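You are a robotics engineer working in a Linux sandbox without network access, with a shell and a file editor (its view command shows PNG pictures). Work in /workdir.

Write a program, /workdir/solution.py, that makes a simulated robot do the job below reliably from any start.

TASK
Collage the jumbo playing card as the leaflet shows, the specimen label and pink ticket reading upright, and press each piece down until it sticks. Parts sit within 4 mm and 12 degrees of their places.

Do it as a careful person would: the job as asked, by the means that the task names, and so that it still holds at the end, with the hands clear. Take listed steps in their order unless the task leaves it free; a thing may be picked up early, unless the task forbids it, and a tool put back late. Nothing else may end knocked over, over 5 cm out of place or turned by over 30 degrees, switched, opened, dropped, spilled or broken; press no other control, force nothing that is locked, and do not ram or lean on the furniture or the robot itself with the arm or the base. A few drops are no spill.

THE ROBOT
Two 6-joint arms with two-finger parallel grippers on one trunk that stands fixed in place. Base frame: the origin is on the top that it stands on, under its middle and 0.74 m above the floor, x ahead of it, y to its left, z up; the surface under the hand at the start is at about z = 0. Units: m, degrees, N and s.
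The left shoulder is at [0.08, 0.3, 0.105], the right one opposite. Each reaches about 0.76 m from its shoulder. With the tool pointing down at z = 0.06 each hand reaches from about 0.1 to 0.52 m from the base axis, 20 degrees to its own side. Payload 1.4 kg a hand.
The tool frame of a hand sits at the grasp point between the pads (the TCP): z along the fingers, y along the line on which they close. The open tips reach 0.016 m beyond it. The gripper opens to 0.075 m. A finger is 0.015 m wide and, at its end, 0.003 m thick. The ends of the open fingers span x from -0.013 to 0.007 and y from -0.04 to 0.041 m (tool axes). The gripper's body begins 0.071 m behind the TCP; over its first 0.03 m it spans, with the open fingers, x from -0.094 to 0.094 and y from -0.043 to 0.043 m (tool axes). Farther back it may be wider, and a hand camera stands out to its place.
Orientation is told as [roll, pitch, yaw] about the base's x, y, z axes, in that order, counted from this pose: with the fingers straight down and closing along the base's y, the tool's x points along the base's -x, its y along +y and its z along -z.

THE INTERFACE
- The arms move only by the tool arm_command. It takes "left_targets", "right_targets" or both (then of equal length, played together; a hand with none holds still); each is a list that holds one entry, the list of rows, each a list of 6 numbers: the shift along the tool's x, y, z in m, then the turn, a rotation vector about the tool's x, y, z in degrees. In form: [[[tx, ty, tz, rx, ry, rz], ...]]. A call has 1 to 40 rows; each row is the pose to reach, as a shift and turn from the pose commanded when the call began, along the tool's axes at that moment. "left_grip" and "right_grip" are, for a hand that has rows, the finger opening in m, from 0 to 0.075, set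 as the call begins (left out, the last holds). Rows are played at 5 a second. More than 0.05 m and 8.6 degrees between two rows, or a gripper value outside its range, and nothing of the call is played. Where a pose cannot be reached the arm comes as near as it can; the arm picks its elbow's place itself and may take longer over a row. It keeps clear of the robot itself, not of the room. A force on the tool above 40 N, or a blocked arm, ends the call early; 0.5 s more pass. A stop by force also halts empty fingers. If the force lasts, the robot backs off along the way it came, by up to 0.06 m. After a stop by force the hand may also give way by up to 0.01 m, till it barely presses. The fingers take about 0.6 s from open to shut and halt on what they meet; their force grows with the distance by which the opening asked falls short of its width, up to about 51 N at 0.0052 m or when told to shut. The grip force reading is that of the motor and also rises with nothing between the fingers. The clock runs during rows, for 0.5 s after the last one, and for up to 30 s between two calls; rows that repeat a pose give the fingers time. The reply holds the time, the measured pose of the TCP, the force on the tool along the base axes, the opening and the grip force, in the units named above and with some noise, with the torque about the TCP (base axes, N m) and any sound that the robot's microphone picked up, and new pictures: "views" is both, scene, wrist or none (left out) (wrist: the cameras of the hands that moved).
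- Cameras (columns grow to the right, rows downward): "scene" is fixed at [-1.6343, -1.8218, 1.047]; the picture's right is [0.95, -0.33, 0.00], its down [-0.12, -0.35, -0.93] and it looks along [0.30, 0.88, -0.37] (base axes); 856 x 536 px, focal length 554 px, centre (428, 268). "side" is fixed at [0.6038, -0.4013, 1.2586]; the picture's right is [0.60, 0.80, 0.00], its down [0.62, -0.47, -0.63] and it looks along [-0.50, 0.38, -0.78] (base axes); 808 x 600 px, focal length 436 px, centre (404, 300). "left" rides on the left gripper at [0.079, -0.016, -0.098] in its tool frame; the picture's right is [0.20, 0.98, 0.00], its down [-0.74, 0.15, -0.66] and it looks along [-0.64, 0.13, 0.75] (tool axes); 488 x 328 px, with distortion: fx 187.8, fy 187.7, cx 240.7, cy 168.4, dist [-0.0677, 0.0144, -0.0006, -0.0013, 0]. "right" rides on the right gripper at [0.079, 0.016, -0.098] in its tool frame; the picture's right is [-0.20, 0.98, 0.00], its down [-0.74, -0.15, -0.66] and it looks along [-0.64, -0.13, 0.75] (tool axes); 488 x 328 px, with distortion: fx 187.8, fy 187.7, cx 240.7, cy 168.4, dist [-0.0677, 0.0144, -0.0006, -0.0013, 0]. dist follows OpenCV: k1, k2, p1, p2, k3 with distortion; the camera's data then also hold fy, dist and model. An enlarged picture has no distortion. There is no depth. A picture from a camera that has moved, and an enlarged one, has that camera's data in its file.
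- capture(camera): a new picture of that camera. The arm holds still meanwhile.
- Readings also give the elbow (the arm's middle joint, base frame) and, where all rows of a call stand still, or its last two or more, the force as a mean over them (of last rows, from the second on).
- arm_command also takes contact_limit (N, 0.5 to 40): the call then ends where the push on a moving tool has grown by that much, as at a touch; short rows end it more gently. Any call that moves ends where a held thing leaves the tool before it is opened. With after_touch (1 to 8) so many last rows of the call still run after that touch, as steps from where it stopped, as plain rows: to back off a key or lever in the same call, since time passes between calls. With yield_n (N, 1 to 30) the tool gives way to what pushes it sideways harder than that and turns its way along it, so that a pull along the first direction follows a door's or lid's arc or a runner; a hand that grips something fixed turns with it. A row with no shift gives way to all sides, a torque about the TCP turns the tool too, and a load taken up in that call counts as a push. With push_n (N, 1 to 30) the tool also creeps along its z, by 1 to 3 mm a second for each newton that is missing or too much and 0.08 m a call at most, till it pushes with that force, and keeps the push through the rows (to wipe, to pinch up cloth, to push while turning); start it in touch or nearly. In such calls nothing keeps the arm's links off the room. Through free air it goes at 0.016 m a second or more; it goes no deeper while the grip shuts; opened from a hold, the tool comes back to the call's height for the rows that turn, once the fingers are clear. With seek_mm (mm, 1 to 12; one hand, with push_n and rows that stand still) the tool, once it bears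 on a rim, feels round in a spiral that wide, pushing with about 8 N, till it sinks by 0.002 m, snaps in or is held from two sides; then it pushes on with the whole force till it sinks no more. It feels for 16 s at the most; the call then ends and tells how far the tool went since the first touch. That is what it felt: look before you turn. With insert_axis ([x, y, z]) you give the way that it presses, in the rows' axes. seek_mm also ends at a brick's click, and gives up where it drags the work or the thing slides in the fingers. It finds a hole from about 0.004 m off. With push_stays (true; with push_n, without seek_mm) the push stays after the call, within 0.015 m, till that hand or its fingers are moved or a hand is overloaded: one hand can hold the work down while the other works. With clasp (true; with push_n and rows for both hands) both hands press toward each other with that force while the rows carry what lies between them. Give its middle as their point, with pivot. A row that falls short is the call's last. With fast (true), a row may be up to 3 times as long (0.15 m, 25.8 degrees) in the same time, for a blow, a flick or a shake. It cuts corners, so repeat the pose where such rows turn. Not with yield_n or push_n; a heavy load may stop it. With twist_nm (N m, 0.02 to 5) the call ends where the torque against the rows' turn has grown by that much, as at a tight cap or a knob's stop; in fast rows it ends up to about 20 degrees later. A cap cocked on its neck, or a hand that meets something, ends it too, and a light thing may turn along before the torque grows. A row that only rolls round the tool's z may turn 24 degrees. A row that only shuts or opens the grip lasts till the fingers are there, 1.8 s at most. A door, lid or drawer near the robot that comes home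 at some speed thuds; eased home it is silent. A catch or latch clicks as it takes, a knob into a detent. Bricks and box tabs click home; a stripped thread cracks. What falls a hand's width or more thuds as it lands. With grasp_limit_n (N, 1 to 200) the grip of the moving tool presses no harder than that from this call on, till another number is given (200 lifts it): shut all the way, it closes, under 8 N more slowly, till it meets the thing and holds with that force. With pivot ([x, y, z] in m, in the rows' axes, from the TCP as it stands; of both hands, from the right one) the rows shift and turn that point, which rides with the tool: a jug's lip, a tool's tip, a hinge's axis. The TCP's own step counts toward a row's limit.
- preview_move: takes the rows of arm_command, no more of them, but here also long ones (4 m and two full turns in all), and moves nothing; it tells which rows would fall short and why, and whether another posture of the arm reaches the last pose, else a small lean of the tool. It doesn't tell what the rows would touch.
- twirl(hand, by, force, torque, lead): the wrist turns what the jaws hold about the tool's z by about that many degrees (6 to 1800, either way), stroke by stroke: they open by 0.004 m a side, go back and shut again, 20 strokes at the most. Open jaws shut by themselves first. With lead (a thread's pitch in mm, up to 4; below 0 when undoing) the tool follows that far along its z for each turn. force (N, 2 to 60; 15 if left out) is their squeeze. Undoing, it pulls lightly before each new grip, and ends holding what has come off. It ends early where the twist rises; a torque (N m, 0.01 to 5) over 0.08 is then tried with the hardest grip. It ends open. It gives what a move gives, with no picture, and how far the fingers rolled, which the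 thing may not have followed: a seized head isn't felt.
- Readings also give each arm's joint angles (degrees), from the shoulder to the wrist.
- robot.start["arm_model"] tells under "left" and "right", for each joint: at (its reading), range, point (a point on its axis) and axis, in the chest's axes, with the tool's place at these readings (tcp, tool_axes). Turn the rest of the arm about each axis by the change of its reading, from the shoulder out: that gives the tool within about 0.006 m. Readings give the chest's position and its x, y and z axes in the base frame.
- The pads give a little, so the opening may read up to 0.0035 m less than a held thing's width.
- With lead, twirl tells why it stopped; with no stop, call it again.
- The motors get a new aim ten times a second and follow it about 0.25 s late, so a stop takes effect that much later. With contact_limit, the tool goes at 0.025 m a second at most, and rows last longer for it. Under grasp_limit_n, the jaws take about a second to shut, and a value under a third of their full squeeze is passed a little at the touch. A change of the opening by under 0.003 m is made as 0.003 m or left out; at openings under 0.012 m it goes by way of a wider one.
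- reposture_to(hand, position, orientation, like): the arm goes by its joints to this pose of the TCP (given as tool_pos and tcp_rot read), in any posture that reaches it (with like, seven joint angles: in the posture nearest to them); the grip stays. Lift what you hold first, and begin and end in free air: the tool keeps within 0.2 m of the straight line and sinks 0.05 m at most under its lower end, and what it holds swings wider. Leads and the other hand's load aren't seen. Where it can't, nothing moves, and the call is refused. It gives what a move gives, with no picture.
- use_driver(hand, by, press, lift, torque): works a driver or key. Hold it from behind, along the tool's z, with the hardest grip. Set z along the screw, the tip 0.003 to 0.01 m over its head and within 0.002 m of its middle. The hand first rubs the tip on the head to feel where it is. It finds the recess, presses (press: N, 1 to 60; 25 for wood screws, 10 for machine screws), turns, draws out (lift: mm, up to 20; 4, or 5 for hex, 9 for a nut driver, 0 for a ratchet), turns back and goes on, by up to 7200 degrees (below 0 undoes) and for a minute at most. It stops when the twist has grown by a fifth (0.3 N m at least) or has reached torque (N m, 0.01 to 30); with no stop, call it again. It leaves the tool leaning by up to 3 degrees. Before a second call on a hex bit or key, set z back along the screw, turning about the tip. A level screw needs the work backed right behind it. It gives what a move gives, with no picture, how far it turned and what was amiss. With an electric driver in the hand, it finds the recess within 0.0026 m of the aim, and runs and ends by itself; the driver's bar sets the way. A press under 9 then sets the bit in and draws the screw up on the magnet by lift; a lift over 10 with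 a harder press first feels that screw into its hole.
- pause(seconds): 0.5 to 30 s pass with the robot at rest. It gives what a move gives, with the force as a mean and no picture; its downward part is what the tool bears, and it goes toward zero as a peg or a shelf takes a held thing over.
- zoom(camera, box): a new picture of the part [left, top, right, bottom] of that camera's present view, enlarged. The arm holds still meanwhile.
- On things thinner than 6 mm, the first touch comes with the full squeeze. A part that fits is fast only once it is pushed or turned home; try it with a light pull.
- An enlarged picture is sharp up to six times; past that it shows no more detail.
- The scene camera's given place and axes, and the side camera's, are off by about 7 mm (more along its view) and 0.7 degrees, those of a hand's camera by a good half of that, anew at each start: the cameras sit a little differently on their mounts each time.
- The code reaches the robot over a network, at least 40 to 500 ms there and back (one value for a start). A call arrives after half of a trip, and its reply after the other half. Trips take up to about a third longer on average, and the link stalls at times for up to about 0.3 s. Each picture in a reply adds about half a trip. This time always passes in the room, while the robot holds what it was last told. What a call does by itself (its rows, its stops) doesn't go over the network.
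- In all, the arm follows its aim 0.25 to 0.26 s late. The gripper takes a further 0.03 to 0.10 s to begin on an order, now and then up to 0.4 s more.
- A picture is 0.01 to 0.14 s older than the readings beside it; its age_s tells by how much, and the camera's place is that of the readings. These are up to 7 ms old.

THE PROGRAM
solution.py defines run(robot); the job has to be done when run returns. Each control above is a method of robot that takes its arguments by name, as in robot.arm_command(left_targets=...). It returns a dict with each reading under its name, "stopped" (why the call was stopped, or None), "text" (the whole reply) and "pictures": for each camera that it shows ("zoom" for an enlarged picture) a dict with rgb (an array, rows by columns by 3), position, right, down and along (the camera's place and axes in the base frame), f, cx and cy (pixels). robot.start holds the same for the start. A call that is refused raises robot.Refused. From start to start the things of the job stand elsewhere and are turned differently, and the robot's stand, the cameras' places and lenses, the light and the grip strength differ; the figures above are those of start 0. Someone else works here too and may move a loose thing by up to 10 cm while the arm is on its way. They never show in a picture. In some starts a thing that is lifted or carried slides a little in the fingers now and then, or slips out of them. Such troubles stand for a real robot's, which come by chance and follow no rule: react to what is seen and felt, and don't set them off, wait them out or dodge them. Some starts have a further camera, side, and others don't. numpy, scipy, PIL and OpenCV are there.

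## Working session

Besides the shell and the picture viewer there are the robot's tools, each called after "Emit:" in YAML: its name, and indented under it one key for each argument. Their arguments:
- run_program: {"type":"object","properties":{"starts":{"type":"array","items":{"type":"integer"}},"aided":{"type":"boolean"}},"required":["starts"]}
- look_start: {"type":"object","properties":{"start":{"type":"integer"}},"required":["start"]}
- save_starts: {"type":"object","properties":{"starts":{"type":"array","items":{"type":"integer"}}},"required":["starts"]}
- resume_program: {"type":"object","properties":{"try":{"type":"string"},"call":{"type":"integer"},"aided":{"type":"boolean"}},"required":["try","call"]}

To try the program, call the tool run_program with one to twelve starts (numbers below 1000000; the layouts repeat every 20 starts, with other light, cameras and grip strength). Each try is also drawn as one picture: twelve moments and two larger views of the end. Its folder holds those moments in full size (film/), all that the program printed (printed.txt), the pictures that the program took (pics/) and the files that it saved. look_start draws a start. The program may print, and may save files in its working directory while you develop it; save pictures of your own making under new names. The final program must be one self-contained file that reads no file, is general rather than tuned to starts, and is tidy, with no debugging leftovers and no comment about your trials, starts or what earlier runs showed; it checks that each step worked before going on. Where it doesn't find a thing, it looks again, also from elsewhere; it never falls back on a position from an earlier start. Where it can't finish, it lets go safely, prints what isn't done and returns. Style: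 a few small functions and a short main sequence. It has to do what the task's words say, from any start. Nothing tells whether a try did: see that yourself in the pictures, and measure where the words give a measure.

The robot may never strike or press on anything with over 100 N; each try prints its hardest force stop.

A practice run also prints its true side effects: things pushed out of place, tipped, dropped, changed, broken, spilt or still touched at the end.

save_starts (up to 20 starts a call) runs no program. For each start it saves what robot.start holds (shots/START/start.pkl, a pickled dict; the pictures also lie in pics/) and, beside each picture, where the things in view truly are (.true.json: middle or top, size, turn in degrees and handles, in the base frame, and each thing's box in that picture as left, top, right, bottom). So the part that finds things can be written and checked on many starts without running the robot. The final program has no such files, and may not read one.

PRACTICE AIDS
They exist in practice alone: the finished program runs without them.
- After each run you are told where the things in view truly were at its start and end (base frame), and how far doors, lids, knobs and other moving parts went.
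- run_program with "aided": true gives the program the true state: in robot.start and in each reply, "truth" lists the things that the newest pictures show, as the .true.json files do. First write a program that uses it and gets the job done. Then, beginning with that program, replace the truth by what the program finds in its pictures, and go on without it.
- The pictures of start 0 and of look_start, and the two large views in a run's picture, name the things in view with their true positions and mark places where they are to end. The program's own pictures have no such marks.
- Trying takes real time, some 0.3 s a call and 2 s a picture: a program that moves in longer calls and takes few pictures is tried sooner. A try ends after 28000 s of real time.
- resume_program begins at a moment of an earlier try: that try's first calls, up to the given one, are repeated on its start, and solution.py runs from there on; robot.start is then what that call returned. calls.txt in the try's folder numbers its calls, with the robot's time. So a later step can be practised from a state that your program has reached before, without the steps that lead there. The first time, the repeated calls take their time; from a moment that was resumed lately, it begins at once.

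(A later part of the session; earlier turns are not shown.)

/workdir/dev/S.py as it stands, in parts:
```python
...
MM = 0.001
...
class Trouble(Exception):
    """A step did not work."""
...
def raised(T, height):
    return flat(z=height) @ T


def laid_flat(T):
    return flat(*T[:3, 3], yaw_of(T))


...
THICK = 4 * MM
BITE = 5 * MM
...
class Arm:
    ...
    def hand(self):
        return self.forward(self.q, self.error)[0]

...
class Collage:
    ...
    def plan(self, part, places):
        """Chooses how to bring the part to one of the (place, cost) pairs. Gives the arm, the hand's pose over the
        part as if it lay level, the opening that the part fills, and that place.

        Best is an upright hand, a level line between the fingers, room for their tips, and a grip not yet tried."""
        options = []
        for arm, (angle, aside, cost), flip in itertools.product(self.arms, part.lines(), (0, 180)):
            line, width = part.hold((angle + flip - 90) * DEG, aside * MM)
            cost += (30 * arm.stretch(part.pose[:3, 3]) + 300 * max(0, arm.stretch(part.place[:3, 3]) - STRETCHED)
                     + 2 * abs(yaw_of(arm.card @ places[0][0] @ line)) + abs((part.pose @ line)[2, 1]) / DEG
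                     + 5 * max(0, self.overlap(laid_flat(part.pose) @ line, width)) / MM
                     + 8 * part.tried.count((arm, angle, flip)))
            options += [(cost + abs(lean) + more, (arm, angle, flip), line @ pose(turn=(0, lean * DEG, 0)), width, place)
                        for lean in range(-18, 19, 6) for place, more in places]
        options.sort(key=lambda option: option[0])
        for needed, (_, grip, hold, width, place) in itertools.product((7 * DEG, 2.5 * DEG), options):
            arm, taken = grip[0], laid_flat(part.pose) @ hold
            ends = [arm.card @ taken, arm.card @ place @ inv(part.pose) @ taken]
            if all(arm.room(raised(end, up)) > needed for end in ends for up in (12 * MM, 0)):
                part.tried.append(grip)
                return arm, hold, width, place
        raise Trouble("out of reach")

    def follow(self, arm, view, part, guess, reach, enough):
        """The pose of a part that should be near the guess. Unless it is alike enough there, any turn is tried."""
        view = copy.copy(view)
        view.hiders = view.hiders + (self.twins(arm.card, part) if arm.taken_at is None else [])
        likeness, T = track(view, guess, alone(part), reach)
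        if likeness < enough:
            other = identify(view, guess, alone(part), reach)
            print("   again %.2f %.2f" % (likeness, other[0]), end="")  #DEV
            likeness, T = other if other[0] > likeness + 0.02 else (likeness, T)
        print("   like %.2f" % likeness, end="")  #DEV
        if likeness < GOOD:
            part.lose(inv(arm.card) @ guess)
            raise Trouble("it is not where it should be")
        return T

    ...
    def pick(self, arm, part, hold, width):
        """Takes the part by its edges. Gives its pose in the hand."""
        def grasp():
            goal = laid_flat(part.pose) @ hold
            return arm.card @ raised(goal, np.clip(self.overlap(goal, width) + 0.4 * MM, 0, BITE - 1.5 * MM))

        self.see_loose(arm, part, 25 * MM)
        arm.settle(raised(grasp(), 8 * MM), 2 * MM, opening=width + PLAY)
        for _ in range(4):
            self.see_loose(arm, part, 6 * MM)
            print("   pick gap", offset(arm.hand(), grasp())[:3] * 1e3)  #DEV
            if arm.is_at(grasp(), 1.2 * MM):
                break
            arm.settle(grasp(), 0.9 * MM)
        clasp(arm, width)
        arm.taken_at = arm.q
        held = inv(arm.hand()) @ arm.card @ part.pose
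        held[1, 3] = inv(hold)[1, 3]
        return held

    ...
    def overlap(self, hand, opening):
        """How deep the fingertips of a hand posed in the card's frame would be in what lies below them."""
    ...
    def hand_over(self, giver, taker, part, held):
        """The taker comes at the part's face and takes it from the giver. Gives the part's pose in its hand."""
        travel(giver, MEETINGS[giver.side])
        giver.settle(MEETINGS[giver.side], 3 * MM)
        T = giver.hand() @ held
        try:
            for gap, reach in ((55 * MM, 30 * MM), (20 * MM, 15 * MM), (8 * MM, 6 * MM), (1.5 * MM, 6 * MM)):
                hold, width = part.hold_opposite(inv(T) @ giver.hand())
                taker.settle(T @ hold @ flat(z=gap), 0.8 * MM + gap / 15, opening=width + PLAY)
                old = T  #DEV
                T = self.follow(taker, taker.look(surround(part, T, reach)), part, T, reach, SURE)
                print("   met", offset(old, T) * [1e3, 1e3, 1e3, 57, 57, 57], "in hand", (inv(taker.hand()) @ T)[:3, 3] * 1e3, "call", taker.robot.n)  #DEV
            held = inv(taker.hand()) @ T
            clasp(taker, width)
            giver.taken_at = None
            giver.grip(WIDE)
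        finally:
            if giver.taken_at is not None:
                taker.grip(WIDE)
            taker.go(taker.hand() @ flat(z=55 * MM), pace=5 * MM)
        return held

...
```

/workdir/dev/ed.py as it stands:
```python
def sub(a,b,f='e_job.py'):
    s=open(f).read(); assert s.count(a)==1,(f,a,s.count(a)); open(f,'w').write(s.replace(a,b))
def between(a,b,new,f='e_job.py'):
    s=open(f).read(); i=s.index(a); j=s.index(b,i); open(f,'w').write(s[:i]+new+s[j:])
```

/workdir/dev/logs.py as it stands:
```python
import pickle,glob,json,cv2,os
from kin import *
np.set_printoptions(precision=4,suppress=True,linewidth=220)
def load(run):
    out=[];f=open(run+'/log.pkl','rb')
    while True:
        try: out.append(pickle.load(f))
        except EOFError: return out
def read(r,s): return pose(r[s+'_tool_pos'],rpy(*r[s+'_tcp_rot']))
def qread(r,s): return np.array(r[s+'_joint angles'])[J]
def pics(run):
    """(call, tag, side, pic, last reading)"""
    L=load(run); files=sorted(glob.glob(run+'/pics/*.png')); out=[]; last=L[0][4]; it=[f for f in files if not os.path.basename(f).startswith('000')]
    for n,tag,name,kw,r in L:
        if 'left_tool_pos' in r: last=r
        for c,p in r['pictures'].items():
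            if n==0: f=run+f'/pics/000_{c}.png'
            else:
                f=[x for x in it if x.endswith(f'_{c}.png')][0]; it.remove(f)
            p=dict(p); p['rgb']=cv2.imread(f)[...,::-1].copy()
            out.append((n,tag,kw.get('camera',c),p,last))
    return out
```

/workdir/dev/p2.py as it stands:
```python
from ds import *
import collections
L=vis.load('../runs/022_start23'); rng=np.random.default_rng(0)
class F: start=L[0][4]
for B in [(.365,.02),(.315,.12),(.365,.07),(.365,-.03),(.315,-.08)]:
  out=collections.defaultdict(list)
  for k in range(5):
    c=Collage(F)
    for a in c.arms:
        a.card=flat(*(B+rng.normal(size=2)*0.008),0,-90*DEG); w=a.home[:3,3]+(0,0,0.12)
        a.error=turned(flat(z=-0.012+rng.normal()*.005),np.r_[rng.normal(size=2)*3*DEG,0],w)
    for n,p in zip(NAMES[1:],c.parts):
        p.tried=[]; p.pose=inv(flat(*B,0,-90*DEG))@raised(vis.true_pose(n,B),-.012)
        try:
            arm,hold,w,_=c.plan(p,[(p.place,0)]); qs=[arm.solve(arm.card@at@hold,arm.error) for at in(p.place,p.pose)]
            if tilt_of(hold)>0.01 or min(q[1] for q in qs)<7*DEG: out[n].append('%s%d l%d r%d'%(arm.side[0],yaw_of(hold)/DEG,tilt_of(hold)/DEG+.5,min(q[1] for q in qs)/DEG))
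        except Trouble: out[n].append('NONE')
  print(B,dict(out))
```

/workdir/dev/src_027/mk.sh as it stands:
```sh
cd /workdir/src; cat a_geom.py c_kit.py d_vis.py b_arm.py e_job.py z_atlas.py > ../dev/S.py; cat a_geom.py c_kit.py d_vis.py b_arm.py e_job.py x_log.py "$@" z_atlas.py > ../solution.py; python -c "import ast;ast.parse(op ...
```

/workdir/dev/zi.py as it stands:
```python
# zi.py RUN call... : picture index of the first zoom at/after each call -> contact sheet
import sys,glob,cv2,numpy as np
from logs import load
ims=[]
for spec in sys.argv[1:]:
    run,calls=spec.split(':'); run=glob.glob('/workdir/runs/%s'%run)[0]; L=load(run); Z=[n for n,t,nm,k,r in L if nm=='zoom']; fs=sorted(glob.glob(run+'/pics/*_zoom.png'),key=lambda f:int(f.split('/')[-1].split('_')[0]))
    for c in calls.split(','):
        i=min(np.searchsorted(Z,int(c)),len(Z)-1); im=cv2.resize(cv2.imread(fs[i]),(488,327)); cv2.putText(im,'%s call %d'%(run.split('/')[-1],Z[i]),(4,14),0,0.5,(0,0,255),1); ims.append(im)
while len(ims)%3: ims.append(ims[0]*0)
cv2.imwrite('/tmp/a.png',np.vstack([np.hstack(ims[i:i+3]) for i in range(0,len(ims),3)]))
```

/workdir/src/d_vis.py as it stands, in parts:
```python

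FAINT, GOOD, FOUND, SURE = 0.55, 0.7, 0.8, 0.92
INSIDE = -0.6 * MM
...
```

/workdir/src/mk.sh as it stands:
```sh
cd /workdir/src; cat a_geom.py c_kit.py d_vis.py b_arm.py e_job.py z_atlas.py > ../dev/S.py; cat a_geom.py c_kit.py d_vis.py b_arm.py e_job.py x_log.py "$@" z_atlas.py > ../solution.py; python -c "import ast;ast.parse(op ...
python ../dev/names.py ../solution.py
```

```bash
cd /workdir; for r in runs/042_*; do echo "== $r"; grep -nE "TROUBLE|CUT|HOOK|^Not|^All|back (left|right)|to spare" $r/dbg.txt | cut -c1-130; done
```

```text
== runs/042_start1
50:HOOK dropped lace border (0.06, -0.09) call 85
58:lace border back right [  -0.   -0. -180.] call 95
90:HOOK TROUBLE out of reach
160:HOOK dropped leaf (-0.06, -0.09) call 328
166:leaf back left [0. 0. 0.] call 336
177:leaf right [0. 0. 0.] call 376 to spare
223:HOOK dropped finch (0.06, -0.09) call 477
276:TROUBLE finch it is not to be seen call 581
330:TROUBLE finch it is not to be seen call 685
382:TROUBLE finch it is not to be seen call 787
433:TROUBLE finch it is not to be seen call 888
486:TROUBLE finch it is not to be seen call 991
538:TROUBLE finch it is not to be seen call 1093
590:TROUBLE finch it is not to be seen call 1195
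643:TROUBLE finch it is not to be seen call 1298
696:TROUBLE finch it is not to be seen call 1401
697:Not done: finch, wing, number label, white flower, yellow centre
== runs/042_start10
54:HOOK dropped script strip (0, 0.02) call 106
62:script strip back left [  0.   0. -90.] call 116
94:HOOK dropped pink ticket (0.07, 0.05) call 207
99:pink ticket back left [  -0.   -0. -180.] call 214
182:HOOK dropped leaf (-0.07, 0.05) call 429
188:leaf back left [  -0.   -0. -180.] call 437
222:HOOK dropped cornflower (0, -0.1) call 531
230:cornflower back left [0. 0. 0.] call 541
233:TROUBLE cornflower its back is not where it should be call 544
241:cornflower back left [ 0.  0. 18.] call 554
244:TROUBLE cornflower its back is not where it should be call 557
252:cornflower back left [  0.   0. -18.] call 567
255:TROUBLE cornflower its back is not where it should be call 570
263:cornflower back left [ 0.  0. 36.] call 580
273:CUT stopped in row 19 (right hand): the held thing left the tool; the commanded pose is now the measured one t: 1198.0
282:TROUBLE cornflower stopped in row 19 (right hand): the held thing left the tool; the commanded pose is now the measured one ca
373:HOOK dropped white flower (0.07, 0.05) call 814
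381:white flower back left [0. 0. 0.] call 824
385:TROUBLE white flower its back is not where it should be call 830
393:white flower back left [  0.   0. -18.] call 841
425:HOOK dropped yellow centre (0.06, -0.09) call 943
433:yellow centre back left [0. 0. 0.] call 953
436:TROUBLE yellow centre its back is not where it should be call 956
444:yellow centre back left [ 0.  0. 18.] call 966
447:TROUBLE yellow centre its back is not where it should be call 969
455:yellow centre back left [  0.   0. -18.] call 979
510:TROUBLE yellow centre it is not to be seen call 1113
558:TROUBLE yellow centre it is not to be seen call 1211
602:TROUBLE yellow centre it is not to be seen call 1305
647:TROUBLE yellow centre it is not to be seen call 1400
691:TROUBLE yellow centre it is not to be seen call 1494
736:TROUBLE yellow centre it is not to be seen call 1589
737:Not done: yellow centre
== runs/042_start4
32:HOOK dropped sky panel (0.07, 0.05) call 54
40:sky panel back left [  0.   0. -90.] call 64
43:TROUBLE sky panel its back is not where it should be call 67
51:sky panel back left [ 0.  0. 90.] call 77
54:TROUBLE sky panel its back is not where it should be call 80
62:sky panel back left [ 0.  0. 90.] call 90
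65:TROUBLE sky panel its back is not where it should be call 93
73:sky panel back left [ 0.  0. 90.] call 103
76:TROUBLE sky panel its back is not where it should be call 106
84:sky panel back right [ 0.  0. 90.] call 116
95:sky panel left [  0.   0. -90.] call 156 to spare
169:HOOK TROUBLE out of reach
207:HOOK TROUBLE out of reach
224:TROUBLE leaf it lies askew call 414
246:HOOK dropped cornflower (0.07, 0.05) call 454
254:cornflower back left [0. 0. 0.] call 464
257:TROUBLE cornflower its back is not where it should be call 467
265:cornflower back left [  0.   0. -18.] call 477
268:TROUBLE cornflower its back is not where it should be call 480
276:cornflower back left [ 0.  0. 18.] call 490
342:HOOK TROUBLE out of reach
392:All pieces are in their places and pressed down.
== runs/042_start7
21:HOOK dropped sky panel (-0.06, -0.09) call 38
29:sky panel back right [ 0.  0. 90.] call 48
32:TROUBLE sky panel its back is not where it should be call 51
40:sky panel back right [ 0.  0. 90.] call 61
43:TROUBLE sky panel its back is not where it should be call 64
51:sky panel back right [  0.   0. -90.] call 74
54:TROUBLE sky panel its back is not where it should be call 77
62:sky panel back left [  0.   0. -90.] call 87
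65:TROUBLE sky panel its back is not where it should be call 91
73:sky panel back right [ 0.  0. 90.] call 102
76:TROUBLE sky panel its back is not where it should be call 105
84:sky panel back left [  0.   0. -90.] call 115
87:TROUBLE sky panel its back is not where it should be call 119
95:sky panel back right [ 0.  0. 90.] call 130
98:TROUBLE sky panel its back is not where it should be call 133
106:sky panel back right [  0.   0. -90.] call 143
109:TROUBLE sky panel its back is not where it should be call 146
117:sky panel back left [  0.   0. -90.] call 156
120:TROUBLE sky panel its back is not where it should be call 160
121:Not done: sky panel, lace border, script strip, pink ticket, specimen label, leaf, leaf, cornflower, finch, wing, number label
```

```bash
cd /workdir; for r in runs/042_*; do echo "== $r"; grep -E "trace|bears|back (left|right)|back 0.[6-9]" $r/dbg.txt | cut -c1-75 | tr '\n' '|' | sed 's/|  spot/\n/g; s/  */ /g' | cut -c1-260; echo; done; cd dev; python zi.py 042_start7:50,51,90 042_start10:543,544,956 042_start4:66,466 042_start1:485
```

```text
== runs/042_start1
 spot lace border back 0.89 0.86 [263. -16. 6.] 120.0 0.0|lace border back right [ -0. -0. -180.] call 95| trace 0.86 [262.5 -15.1 2. ] 122.99999999999999| trace 0.85 [262.5 -15.1 2. ] 122.99999999999999| bears [-1. -1.2 1.3] [0.6, -0.1, 11.2]
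 leaf back 0.88 0.83 [260.7 56.1 6. ] 64.3 0.0|leaf back left [0. 0. 0.] call 336| trace 0.86 [259.7 52.8 2. ] 64.28571428571428| trace 0.84 [259.7 52.8 2. ] 64.28571428571428| bears [-1.4 0.1 -0.1] [0.2, 0.8, 8.6]|

== runs/042_start10
 spot script strip back 0.86 0.81 [320.9 108.7 6. ] 21.0 0.0|script strip back left [ 0. 0. -90.] call 116| trace 0.79 [320.7 111.5 4. ] 21.000000000000004| trace 0.71 [321.1 110.7 4. ] 21.000000000000004| bears [-5.5 -0. -1.4] [1.4, -1.4, 9.6]
 pink ticket back 0.85 0.79 [367.7 8. 6. ] -132.0 0.0|pink ticket back left [ -0. -0. -180.] call 214| trace 0.86 [369.2 2.3 2. ] -128.3482681264267| trace 0.85 [368.9 1.9 2. ] -128.3482681264267| bears [-5.8 3.3 2.2] [1.0, -0.4, 10.4]
 leaf back 0.89 0.85 [349.4 119.7 6. ] -132.0 0.0|leaf back left [ -0. -0. -180.] call 437| trace 0.82 [350.1 119. 4. ] -132.0| trace 0.83 [350.1 119. 4. ] -132.0| bears [ 6.9 -5.7 -0.9] [1.3, 0.4, 6.9]
 cornflower back 0.87 0.81 [207.9 49.2 6. ] 0.0 0.0|cornflower back left [0. 0. 0.] call 541| trace 0.42 [207.4 49.7 2. ] -7.030646093712788e-17
 cornflower back 0.88 0.81 [206.5 48.5 6. ] 0.0 0.0|cornflower back left [ 0. 0. 18.] call 554| trace 0.64 [207.5 49.5 2. ] -7.030646093712788e-17
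 cornflower back 0.87 0.81 [207. 48.7 6. ] 0.0 0.0|cornflower back left [ 0. 0. -18.] call 567| trace 0.61 [206.5 48.7 2. ] -7.030646093712788e-17
 cornflower back 0.88 0.81 [207. 48.7 6. ] 0.0 0.0|cornflower back left [ 0. 0. 36.] call 580| trace 0.88 [208. 50.2 2. ] -7.030646093712788e-17| trace 0.85 [208.5 50.2 2. ] -7.030646093712788e-17| bears [-2.6 -0.2 1.6] [1.4, 2.0, 11.5]
 white flower back 0.87 0.83 [348.3 -4.7 6. ] 0.0 0.0|white flower back left [0. 0. 0.] call 824| trace 0.86 [350.4 -13.8 2. ] 3.6507462822162267| trace 0.70 [350.4 -13.3 2. ] 3.6507462822162267
 white flower back 0.87 0.83 [348.9 -6.9 6. ] 0.0 0.0|white flower back left [ 0. 0. -18.] call 841| trace 0.87 [350.4 -12.5 2. ] 3.6507462822162267| trace 0.83 [349.9 -13.6 2. ] 3.6507462822162267| bears [ 1.2 -1.1 2.1] [3.8, -2.5, 9.2]
 yellow centre back 0.85 0.82 [213.2 -5.4 6. ] 0.0 0.0|yellow centre back left [0. 0. 0.] call 953| trace 0.58 [211.7 -4.9 2. ] -3.395627849896853e-16
 yellow centre back 0.85 0.82 [211. -5.4 6. ] 0.0 0.0|yellow centre back left [ 0. 0. 18.] call 966| trace 0.67 [213. -3.9 2. ] -3.395627849896853e-16
 yellow centre back 0.85 0.82 [211.5 -4.8 6. ] 0.0 0.0|yellow centre back left [ 0. 0. -18.] call 979| trace 0.74 [212.5 -4.3 2. ] -3.395627849896853e-16| trace 0.85 [211.5 -4.8 2. ] -3.395627849896853e-16| bears [ 0.4 -0.6 2.1] [1.9, -0.9, 10.4]
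 yellow centre back 0.60 0.37 [216.8 -54.9 8. ] 0.0 0.0
 yellow centre back 0.63 0.49 [279.7 286.4 8. ] 0.0 0.0
 yellow centre back 0.62 0.36 [313.2 -55.1 8. ] 0.0 0.0
 yellow centre back 0.82 0.47 [ 308.2 -121.3 8. ] 0.0 0.0
 yellow centre back 0.64 0.39 [ 212.4 -120.9 8. ] 0.0 0.0
 yellow centre back 0.75 0.56 [ 314.3 -127.6 8. ] 0.0 0.0
 yellow centre back 0.61 0.35 [313.8 61.5 6. ] 0.0 0.0
 yellow centre back 0.63 0.38 [216. -53.5 8. ] 0.0 0.0
 yellow centre back 0.63 0.36 [313.2 -54.7 8. ] 0.0 0.0
 yellow centre back 0.81 0.51 [ 307.9 -120.7 8. ] 0.0 0.0
 yellow centre back 0.63 0.39 [ 212.8 -120.6 8. ] 0.0 0.0
 yellow centre back 0.68 0.48 [ 315.4 -126.8 8. ] 0.0 0.0
 yellow centre back 0.60 0.37 [215.4 -53.9 8. ] 0.0 0.0
 yellow centre back 0.63 0.36 [312.6 -54.8 8. ] 0.0 0.0
 yellow centre back 0.84 0.48 [ 307.9 -120.8 8. ] 0.0 0.0
 yellow centre back 0.60 0.38 [ 212.6 -120.7 8. ] 0.0 0.0
 yellow centre back 0.66 0.46 [ 315.4 -127.5 8. ] 0.0 0.0
 yellow centre back 0.61 0.35 [313.8 61.5 6. ] 0.0 0.0
 yellow centre back 0.61 0.38 [216.4 -54.1 8. ] 0.0 0.0
 yellow centre back 0.63 0.36 [313. -55.3 8. ] 0.0 0.0
 yellow centre back 0.80 0.47 [ 308. -120.7 8. ] 0.0 0.0
 yellow centre back 0.64 0.40 [ 212.5 -120.2 8. ] 0.0 0.0
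 yellow centre back 0.71 0.51 [ 315.1 -127.4 8. ] 0.0 0.0
 yellow centre back 0.62 0.38 [216.5 -54.5 8. ] 0.0 0.0
 yellow centre back 0.62 0.35 [312.9 -55.1 8. ] 0.0 0.0
 yellow centre back 0.83 0.49 [ 307.7 -120.5 8. ] 0.0 0.0
 yellow centre back 0.62 0.42 [ 212.7 -120.6 8. ] 0.0 0.0
 yellow centre back 0.63 0.46 [ 217.1 -127.7 8. ] 0.0 0.0
 yellow centre back 0.63 0.43 [ 315.6 -127.8 8. ] 0.0 0.0
 yellow centre back 0.61 0.37 [216.3 -54.1 8. ] 0.0 0.0
 yellow centre back 0.63 0.37 [313.1 -55.2 8. ] 0.0 0.0
 yellow centre back 0.81 0.47 [ 308.1 -121. 8. ] 0.0 0.0
 yellow centre back 0.63 0.39 [ 212.8 -120.3 8. ] 0.0 0.0
 yellow centre back 0.72 0.51 [ 314.7 -127.3 8. ] 0.0 0.0|

== runs/042_start4
 spot sky panel back 0.86 0.80 [352.1 99.9 6. ] 27.0 0.0|sky panel back left [ 0. 0. -90.] call 64| trace 0.60 [352.7 98.8 4. ] 29.999999999999996
 sky panel back 0.84 0.76 [352.7 98.8 6. ] -153.0 0.0|sky panel back left [ 0. 0. 90.] call 77| trace 0.64 [352.7 98.8 4. ] -150.00000000000003
 sky panel back 0.85 0.76 [352.7 98.8 6. ] -153.0 0.0|sky panel back left [ 0. 0. 90.] call 90| trace 0.66 [352.7 98.8 4. ] -150.00000000000003
 sky panel back 0.84 0.75 [353.4 99.9 6. ] -153.0 0.0|sky panel back left [ 0. 0. 90.] call 103| trace 0.62 [353.4 99.9 4. ] -150.00000000000003
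 sky panel back 0.85 0.75 [352.3 99.2 6. ] -153.0 0.0|sky panel back right [ 0. 0. 90.] call 116| trace 0.79 [351.1 97.2 4. ] -146.87646965554273| trace 0.73 [351.1 97.2 4. ] -146.87646965554273| bears [-1.7 0.3 0.6] [3.0, 4.0, 7.3]
 cornflower back 0.88 0.82 [352.2 40.1 6. ] 0.0 0.0|cornflower back left [0. 0. 0.] call 464| trace 0.61 [352.2 39.1 2. ] 1.6288773612561714e-17
 cornflower back 0.89 0.82 [351.5 39.4 6. ] 0.0 0.0|cornflower back left [ 0. 0. -18.] call 477| trace 0.67 [352. 38.9 2. ] 1.6288773612561714e-17
 cornflower back 0.88 0.83 [351.3 38.7 6. ] 0.0 0.0|cornflower back left [ 0. 0. 18.] call 490| trace 0.80 [353.3 39.7 2. ] 1.6288773612561714e-17| trace 0.76 [352.3 39.2 2. ] 1.6288773612561714e-17| bears [-0.4 0.5 1. ] [2.6, -2.1, 9.8]|

== runs/042_start7
 spot sky panel back 0.92 0.88 [205.8 -26.1 6. ] -3.0 0.0|sky panel back right [ 0. 0. 90.] call 48| trace 0.53 [201.9 -28.5 2. ] 2.3056710958905947e-16
 sky panel back 0.92 0.88 [205.8 -26.1 6. ] -3.0 0.0|sky panel back right [ 0. 0. 90.] call 61| trace 0.53 [203.1 -29.8 2. ] 2.3056710958905947e-16
 sky panel back 0.91 0.87 [205.8 -26.1 6. ] 177.0 0.0|sky panel back right [ 0. 0. -90.] call 74| trace 0.54 [203.1 -29.8 2. ] 180.0
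 sky panel back 0.91 0.88 [205.8 -26.1 6. ] -3.0 0.0|sky panel back left [ 0. 0. -90.] call 87| trace 0.55 [206.4 -30.5 2. ] 3.892881952450241
 sky panel back 0.92 0.87 [205.8 -26.1 6. ] -3.0 0.0|sky panel back right [ 0. 0. 90.] call 102| trace 0.52 [203.2 -28.5 2. ] 2.3056710958905947e-16
 sky panel back 0.91 0.88 [205.8 -26.1 6. ] -3.0 0.0|sky panel back left [ 0. 0. -90.] call 115| trace 0.54 [207.6 -29.2 2. ] 3.892881952450241
 sky panel back 0.93 0.86 [205.8 -26.1 6. ] -3.0 0.0|sky panel back right [ 0. 0. 90.] call 130| trace 0.51 [203.1 -29.8 2. ] 2.3056710958905947e-16
 sky panel back 0.91 0.87 [205.8 -26.1 6. ] 177.0 0.0|sky panel back right [ 0. 0. -90.] call 143| trace 0.53 [203.1 -29.8 2. ] 180.0
 sky panel back 0.91 0.87 [205.8 -26.1 6. ] -3.0 0.0|sky panel back left [ 0. 0. -90.] call 156| trace 0.55 [206.4 -30.5 2. ] 3.892881952450241|
```

View /tmp/a.png

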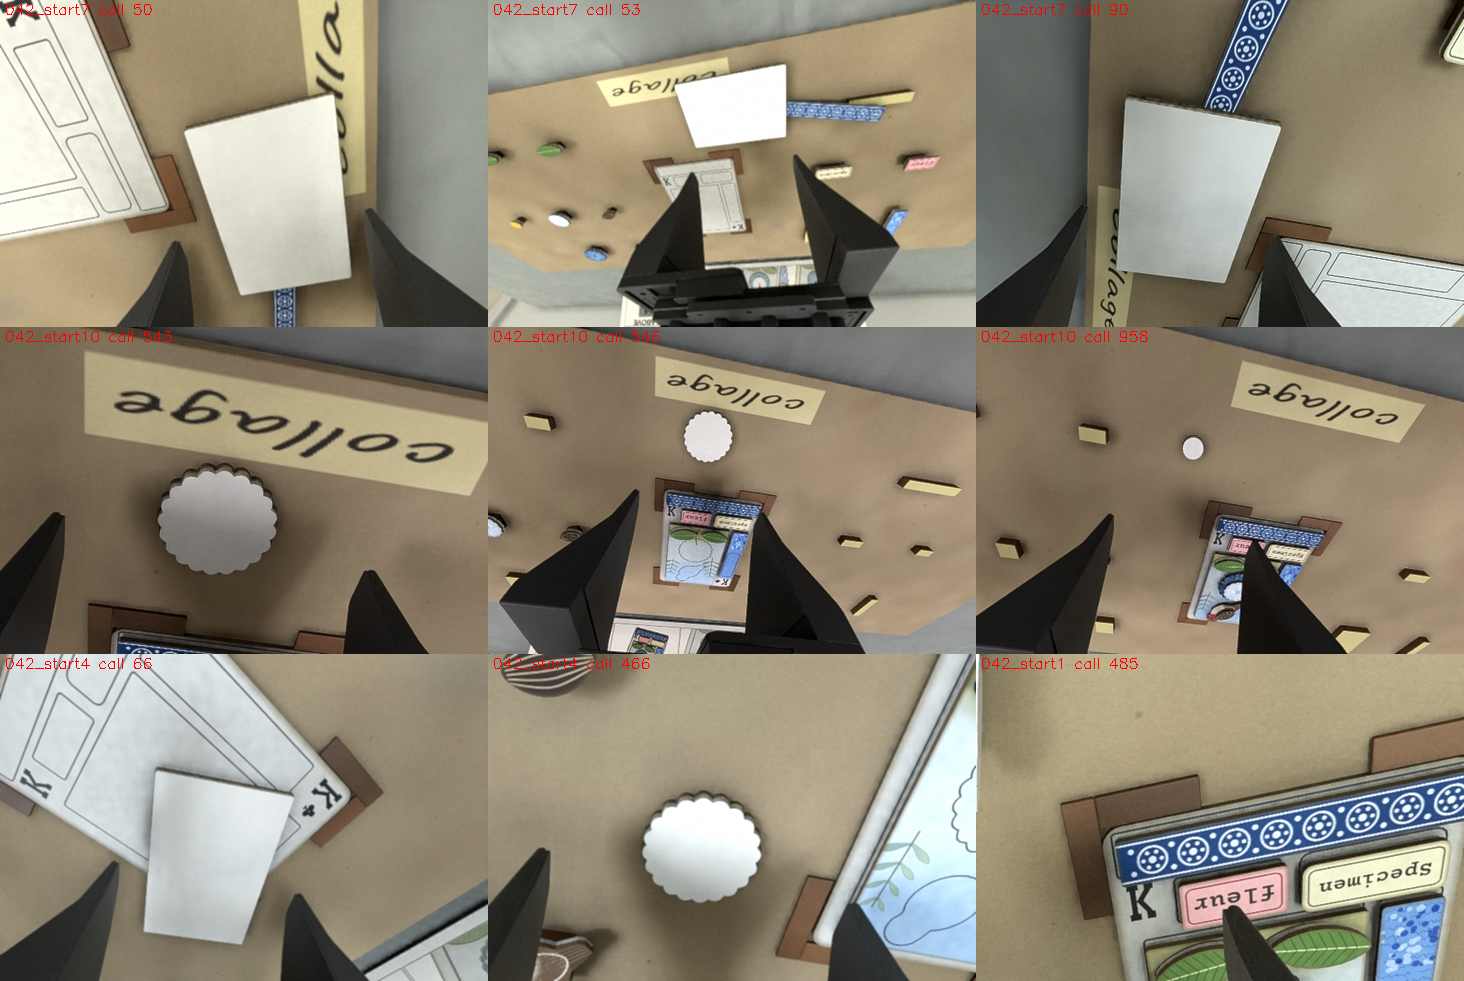

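```bash
cd /workdir; sed -n '263,300p;455,468p' runs/042_start10/dbg.txt | cut -c1-150; sed -n '215,226p' runs/042_start4/dbg.txt | cut -c1-170; cd dev; python zi.py 042_start10:1005,1010,1014,1018,1022,1030
```

```text
cornflower back left [ 0.  0. 36.] call 580
   trace 0.88 [208.   50.2   2. ] -7.030646093712788e-17
   trace 0.85 [208.5  50.2   2. ] -7.030646093712788e-17
   bears [-2.6 -0.2  1.6] [1.4, 2.0, 11.5]
   grip 32.2 33.0 10.0
   again 0.37 0.98   like 0.98   met [  1.6   3.6   1.1   2.1 163.8  -0.8] in hand [  0.2  -1.  -55.3] call 594
   like 0.97   met [-0.6  1.4  1.9  0.   0.1 -0.1] in hand [ -0.5   0.4 -16.1] call 597
   like 0.96   met [-0.2 -0.1  0.6  0.1 -0.  -0. ] in hand [ 0.   1.  -3.2] call 602
   like 0.95   met [-0.4  0.8  0.5  0.1 -0.   0. ] in hand [-0.3 -0.   2.4] call 606
   grip 32.0 32.96278631741219 11.3
CUT stopped in row 19 (right hand): the held thing left the tool; the commanded pose is now the measured one t: 1198.0
left_tool_pos: [0.3005, 0.4402, 0.1197]
left_tcp_rot: [0.1, -1.4, 0.3]
left_wrist_force: [-0.4, -0.6, 0.2]
left_torque: [0.0, -0.01, -0.02]
left_width: 0.0746
left_gripper_force: 0.1
left_jo
cornflower: stopped in row 19 (right hand): the held thing left the tool; the commanded pose is now the measured one
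TROUBLE cornflower stopped in row 19 (right hand): the held thing left the tool; the commanded pose is now the measured one call 611
  spot cornflower  0.36 0.15 [270.6  38.4   4. ] -126.6 1.0
  spot cornflower  0.35 0.10 [260.1  86.7  14.3] -121.3 5.2
  spot cornflower  0.35 0.12 [261.8  72.3  11.6] -140.9 2.1
  spot cornflower  0.31 0.27 [165.3  12.9   8. ] 151.6 0.3
  spot cornflower  0.30 0.00 [151.3  25.4   6. ] 36.0 0.0
  spot cornflower  0.30 0.00 [152.   25.4   6. ] 36.0 0.0
  spot cornflower back 0.28 0.20 [266.   91.4   6. ] 0.0 0.0
  spot cornflower back 0.22 0.19 [177.5  96.2   6. ] 0.0 0.0
  spot cornflower  0.42 0.15 [344.8  46.9  10.8] 91.9 2.5
  spot cornflower  0.40 0.07 [346.7  76.4   6.7] 82.9 0.7
  spot cornflower  0.38 0.16 [336.6  86.8   9. ] 140.5 1.7
  spot cornflower  0.27 0.14 [329.1  56.5   9.9] 30.3 1.3
  spot cornflower  0.26 0.11 [267.9  32.5   9.2] -30.2 0.5
  spot cornflower  0.26 0.16 [266.   37.5   8.6] -35.5 0.3
  spot cornflower back 0.40 0.36 [312.8  70.8   6. ] 0.0 0.0
  spot cornflower back 0.39 0.29 [317.1  39.9   6. ] 0.0 0.0
  spot cornflower back 0.27 0.28 [319.8  69.5   6. ] 0.0 0.0
  spot cornflower  0.94 0.98 [316.  146.8   0.2] 155.8 0.5
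yellow centre back left [  0.   0. -18.] call 979
   trace 0.74 [212.5  -4.3   2. ] -3.395627849896853e-16
   trace 0.85 [211.5  -4.8   2. ] -3.395627849896853e-16
   bears [ 0.4 -0.6  2.1] [1.9, -0.9, 10.4]
   grip 12.3 13.000000000000002 7.6
   again 0.21 0.96   like 0.96   met [  3.8   4.4  -0.3   2.7 133.6  -1.1] in hand [  1.   -2.6 -53.2] call 995
   like 0.95   met [-1.2  0.6  1.3  0.   0.1 -0. ] in hand [  1.3   3.7 -16.2] call 999
   again 0.88 0.88   like 0.88   met [-0.3 -0.3  0.5  0.   0.1 -0. ] in hand [ 0.2  0.6 -3.6] call 1004
   again 0.83 0.83   like 0.83   met [-0.9  0.8  0.4  0.   0.2 -0. ] in hand [-0.7  0.4  2.2] call 1006
   grip 14.200000000000001 12.99947184543236 13.2
  spot yellow centre  0.33 0.24 [262.9 114.3   5.8] -125.5 2.8
  spot yellow centre  0.31 0.24 [247.5  47.9   5.9] -124.5 0.5
  spot yellow centre  0.31 0.19 [263.9  17.1   6. ] 53.6 2.9
  spot yellow centre  0.22 0.15 [155.2  54.8   5.9] -2.4 0.0
   like 0.97   loose [215.3 -71.9  14. ] -89.6 tilt 0.0 moved [-0.1  0.1 -0.1]
   pick gap [-0.2 -0.6  0.7]
   grip 24.299999999999997 25.0 7.6
   like 0.88   both 0.96 card moved [ 0.2 -0.8  0.1] fix [ 0.2 -0.4  0.1] held [ 0.3 -2.5  5. ] [ -1.7   2.8 -89.5] lift 9.4 gap [  0.    2.  -11.3]
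   like 0.89   both 0.96 card moved [-0.3 -0.5 -0.2] fix [ 0.4 -0.1  0.1] held [ 0.4 -2.5  4.9] [ -1.7   2.7 -89.6] lift 9.2 gap [ 0.8 -0.6 -4.8]
   like 0.90   both 0.95 card moved [0.2 0.1 0.1] fix [-0.1  0.  -0.1] held [ 0.1 -2.6  5.2] [ -1.7   2.7 -89.6] lift 9.5 gap [0.5 0.1 1.2]
   like 0.97   both 0.95 card moved [-0. -0. -0.] fix [0.1 0.1 0. ] 
   CHECK leaf [-1.5 -1.   3.3] [ 2.3  9.2 -1.4]
leaf: it lies askew
TROUBLE leaf it lies askew call 414
leaf left [0. 0. 0.] call 414 
   like 0.97   loose [294.  103.6  11.6] -83.3 tilt 9.4 moved [0.3 1.4 0.3]
```

```bash
cd /workdir; sed -n '198,215p;226,240p' runs/042_start4/dbg.txt | cut -c1-170
```

```text
   press 26 [-1.3 -1.5 19.2] [ 1.7  0.4 -1.4]
   like 0.98   both 0.96 card moved [1.5 1.5 0.3] fix [ 0.2 -0.1  0. ] 
   CHECK leaf [ 0.7 -0.1  1.3] [-0.  -0.  -0.1]
   like 0.97   loose [217.6 -68.2  17.4] -89.6 tilt 1.4 moved [9.3 2.2 7.6]
   like 0.97   loose [217.6 -69.   15.7] -90.0 tilt 0.0 moved [-0.  -0.7 -1.7]
   pick gap [-0.2  0.1 -9.3]
   like 0.97   loose [216.7 -69.1  15.9] -90.1 tilt 0.0 moved [-0.9 -0.1  0.2]
   pick gap [-0.  -0.9 -0.2]
   grip 10.8 12.0 21.8
HOOK TROUBLE out of reach
  spot leaf  0.93 0.97 [216.  -79.7  10.3] -86.9 9.0
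leaf left [ 0.  0. 90.] call 388 
   like 0.97   loose [216.9 -71.1  14.3] -89.8 tilt 1.2 moved [10.8 -1.8  4. ]
   like 0.97   loose [215.7 -72.   14.1] -89.6 tilt 0.0 moved [-1.1 -0.9 -0.2]
   pick gap [-1.2 -1.  -9.5]
   like 0.97   loose [215.4 -72.1  14.1] -89.6 tilt 0.0 moved [-0.4 -0.1  0. ]
   pick gap [-1.5 -0.  -0.2]
   like 0.97   loose [215.3 -71.9  14. ] -89.6 tilt 0.0 moved [-0.1  0.1 -0.1]
   like 0.97   loose [294.  103.6  11.6] -83.3 tilt 9.4 moved [0.3 1.4 0.3]
   like 0.97   loose [294.2 103.7  11.3] -83.2 tilt 9.4 moved [ 0.2  0.1 -0.3]
   pick gap [  0.9   1.3 -10.5]
   like 0.97   loose [293.8 103.1  11. ] -83.2 tilt 9.3 moved [-0.3 -0.6 -0.3]
   pick gap [-0.  -0.9 -0.6]
   grip 11.1 12.0 12.2
   like 0.95   both 0.96 card moved [-0.7  0.6  0.2] fix [-0.   0.5 -0.3] held [ 0.5 -0.4  4.8] [ 3.1  8.9 -0.2] lift 5.1 gap [ -0.9  -0.3 -15.9]
   like 0.95   both 0.96 card moved [-0.4 -0.7 -0.1] fix [-0.3  0.   0. ] held [ 0.7 -0.4  4.5] [ 3.1  9.  -0.2] lift 5.0 gap [-1.1 -1.1 -3.8]
   like 0.95   both 0.96 card moved [0.4 0.2 0.1] fix [0.1 0.  0. ] held [ 0.3 -0.5  5. ] [ 3.1  8.9 -0.2] lift 5.3 gap [ 0.6 -0.6 -0.7]
   like 0.97   both 0.96 card moved [-0.4 -0.1 -0.1] fix [ 0.1 -0.  -0. ] 
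   CHECK leaf [-0.7 -0.8  1.4] [ 0.  -0.  -0.1]
   press 26 [-0.7 -0.2 19.1] [ 1.3 -0.4 -1.2]
   like 0.97   both 0.96 card moved [-0.  -0.4  0.1] fix [0.1 0.1 0. ] 
   CHECK leaf [-0.7 -0.8  1.4] [-0.   0.1 -0.1]
   like 0.97   loose [400.8 -87.2   8.8] -86.6 tilt 0.4 moved [-2.8 -6.9  0.6]
```

```bash
cd /workdir/src; cat > /tmp/e.py <<'EOF'
from ed import *
sub('5 * max(0, self.overlap(laid_flat(part.pose) @ line, width)) / MM','5 * np.clip(self.overlap(laid_flat(part.pose) @ line, width) / MM, 0, 3)')
sub('''        """Takes the part by its edges. Gives its pose in the hand."""
        def grasp():
            goal = laid_flat(part.pose) @ hold
            return arm.card @ raised(goal, np.clip(self.overlap(goal, width) + 0.4 * MM, 0, BITE - 1.5 * MM))
''','''        """Takes the part by its edges. Gives its pose in the hand.

        Away from the card heights are less sure, and touching the board is better than gripping too high."""
        def grasp():
            goal = laid_flat(part.pose) @ hold
            least_bite = 1.5 * MM if norm(goal[:2, 3]) < 0.08 else THICK
            return arm.card @ raised(goal, np.clip(self.overlap(goal, width) + 0.4 * MM, 0, BITE - least_bite))
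''')
sub('''            if likeness < GOOD:
                raise Trouble("its back''','''            if likeness < SHADED:
                raise Trouble("its back''')
sub('FAINT, GOOD, FOUND, SURE = 0.55, 0.7, 0.8, 0.92','SHADED, FAINT, GOOD, FOUND, SURE = 0.38, 0.55, 0.7, 0.8, 0.92','d_vis.py')
sub('(1.5 * MM, 6 * MM)):','(0.7 * MM, 6 * MM)):')
EOF
PYTHONPATH=../dev python /tmp/e.py; sh mk.sh x_t6.py; cd ../dev; timeout 500 python p2.py | tail -15 | cut -c1-200
```

```text
(0.365, 0.02) {'leaf1': ['r180 l6 r14'], 'finch': ['r136 l12 r20', 'r136 l6 r20', 'r136 l6 r15', 'r136 l6 r20', 'r136 l6 r16'], 'wing': ['l0 l18 r18'], 'sky': ['l90 l6 r15']}
(0.315, 0.12) {'leaf1': ['l0 l6 r18', 'l0 l6 r19'], 'corn': ['l162 l18 r7', 'l-72 l12 r7', 'l90 l18 r15'], 'finch': ['r136 l18 r17', 'r136 l18 r25'], 'yellow': ['r36 l6 r10', 'l144 l6 r8', 'l144 l6 r1
(0.365, 0.07) {'leaf1': ['l0 l6 r14', 'l0 l6 r12', 'r180 l6 r11', 'l0 l6 r11', 'r180 l6 r20'], 'finch': ['r136 l12 r18', 'r136 l12 r11', 'r136 l12 r12', 'r136 l18 r24', 'r136 l12 r21'], 'wing': ['l0 l
(0.365, -0.03) {'sky': ['l90 l6 r13', 'l90 l6 r20', 'l90 l6 r16', 'l90 l6 r11', 'l90 l6 r14'], 'finch': ['r136 l6 r13', 'r136 l6 r20'], 'num': ['l0 l6 r17']}
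(0.315, -0.08) {'sky': ['r90 l12 r19', 'r90 l6 r12', 'r90 l18 r12', 'r90 l12 r15', 'r90 l12 r10'], 'lace': ['l0 l6 r17'], 'strip': ['l90 l6 r15', 'l90 l6 r15'], 'pink': ['l90 l6 r11', 'l90 l6 r11'], '
```

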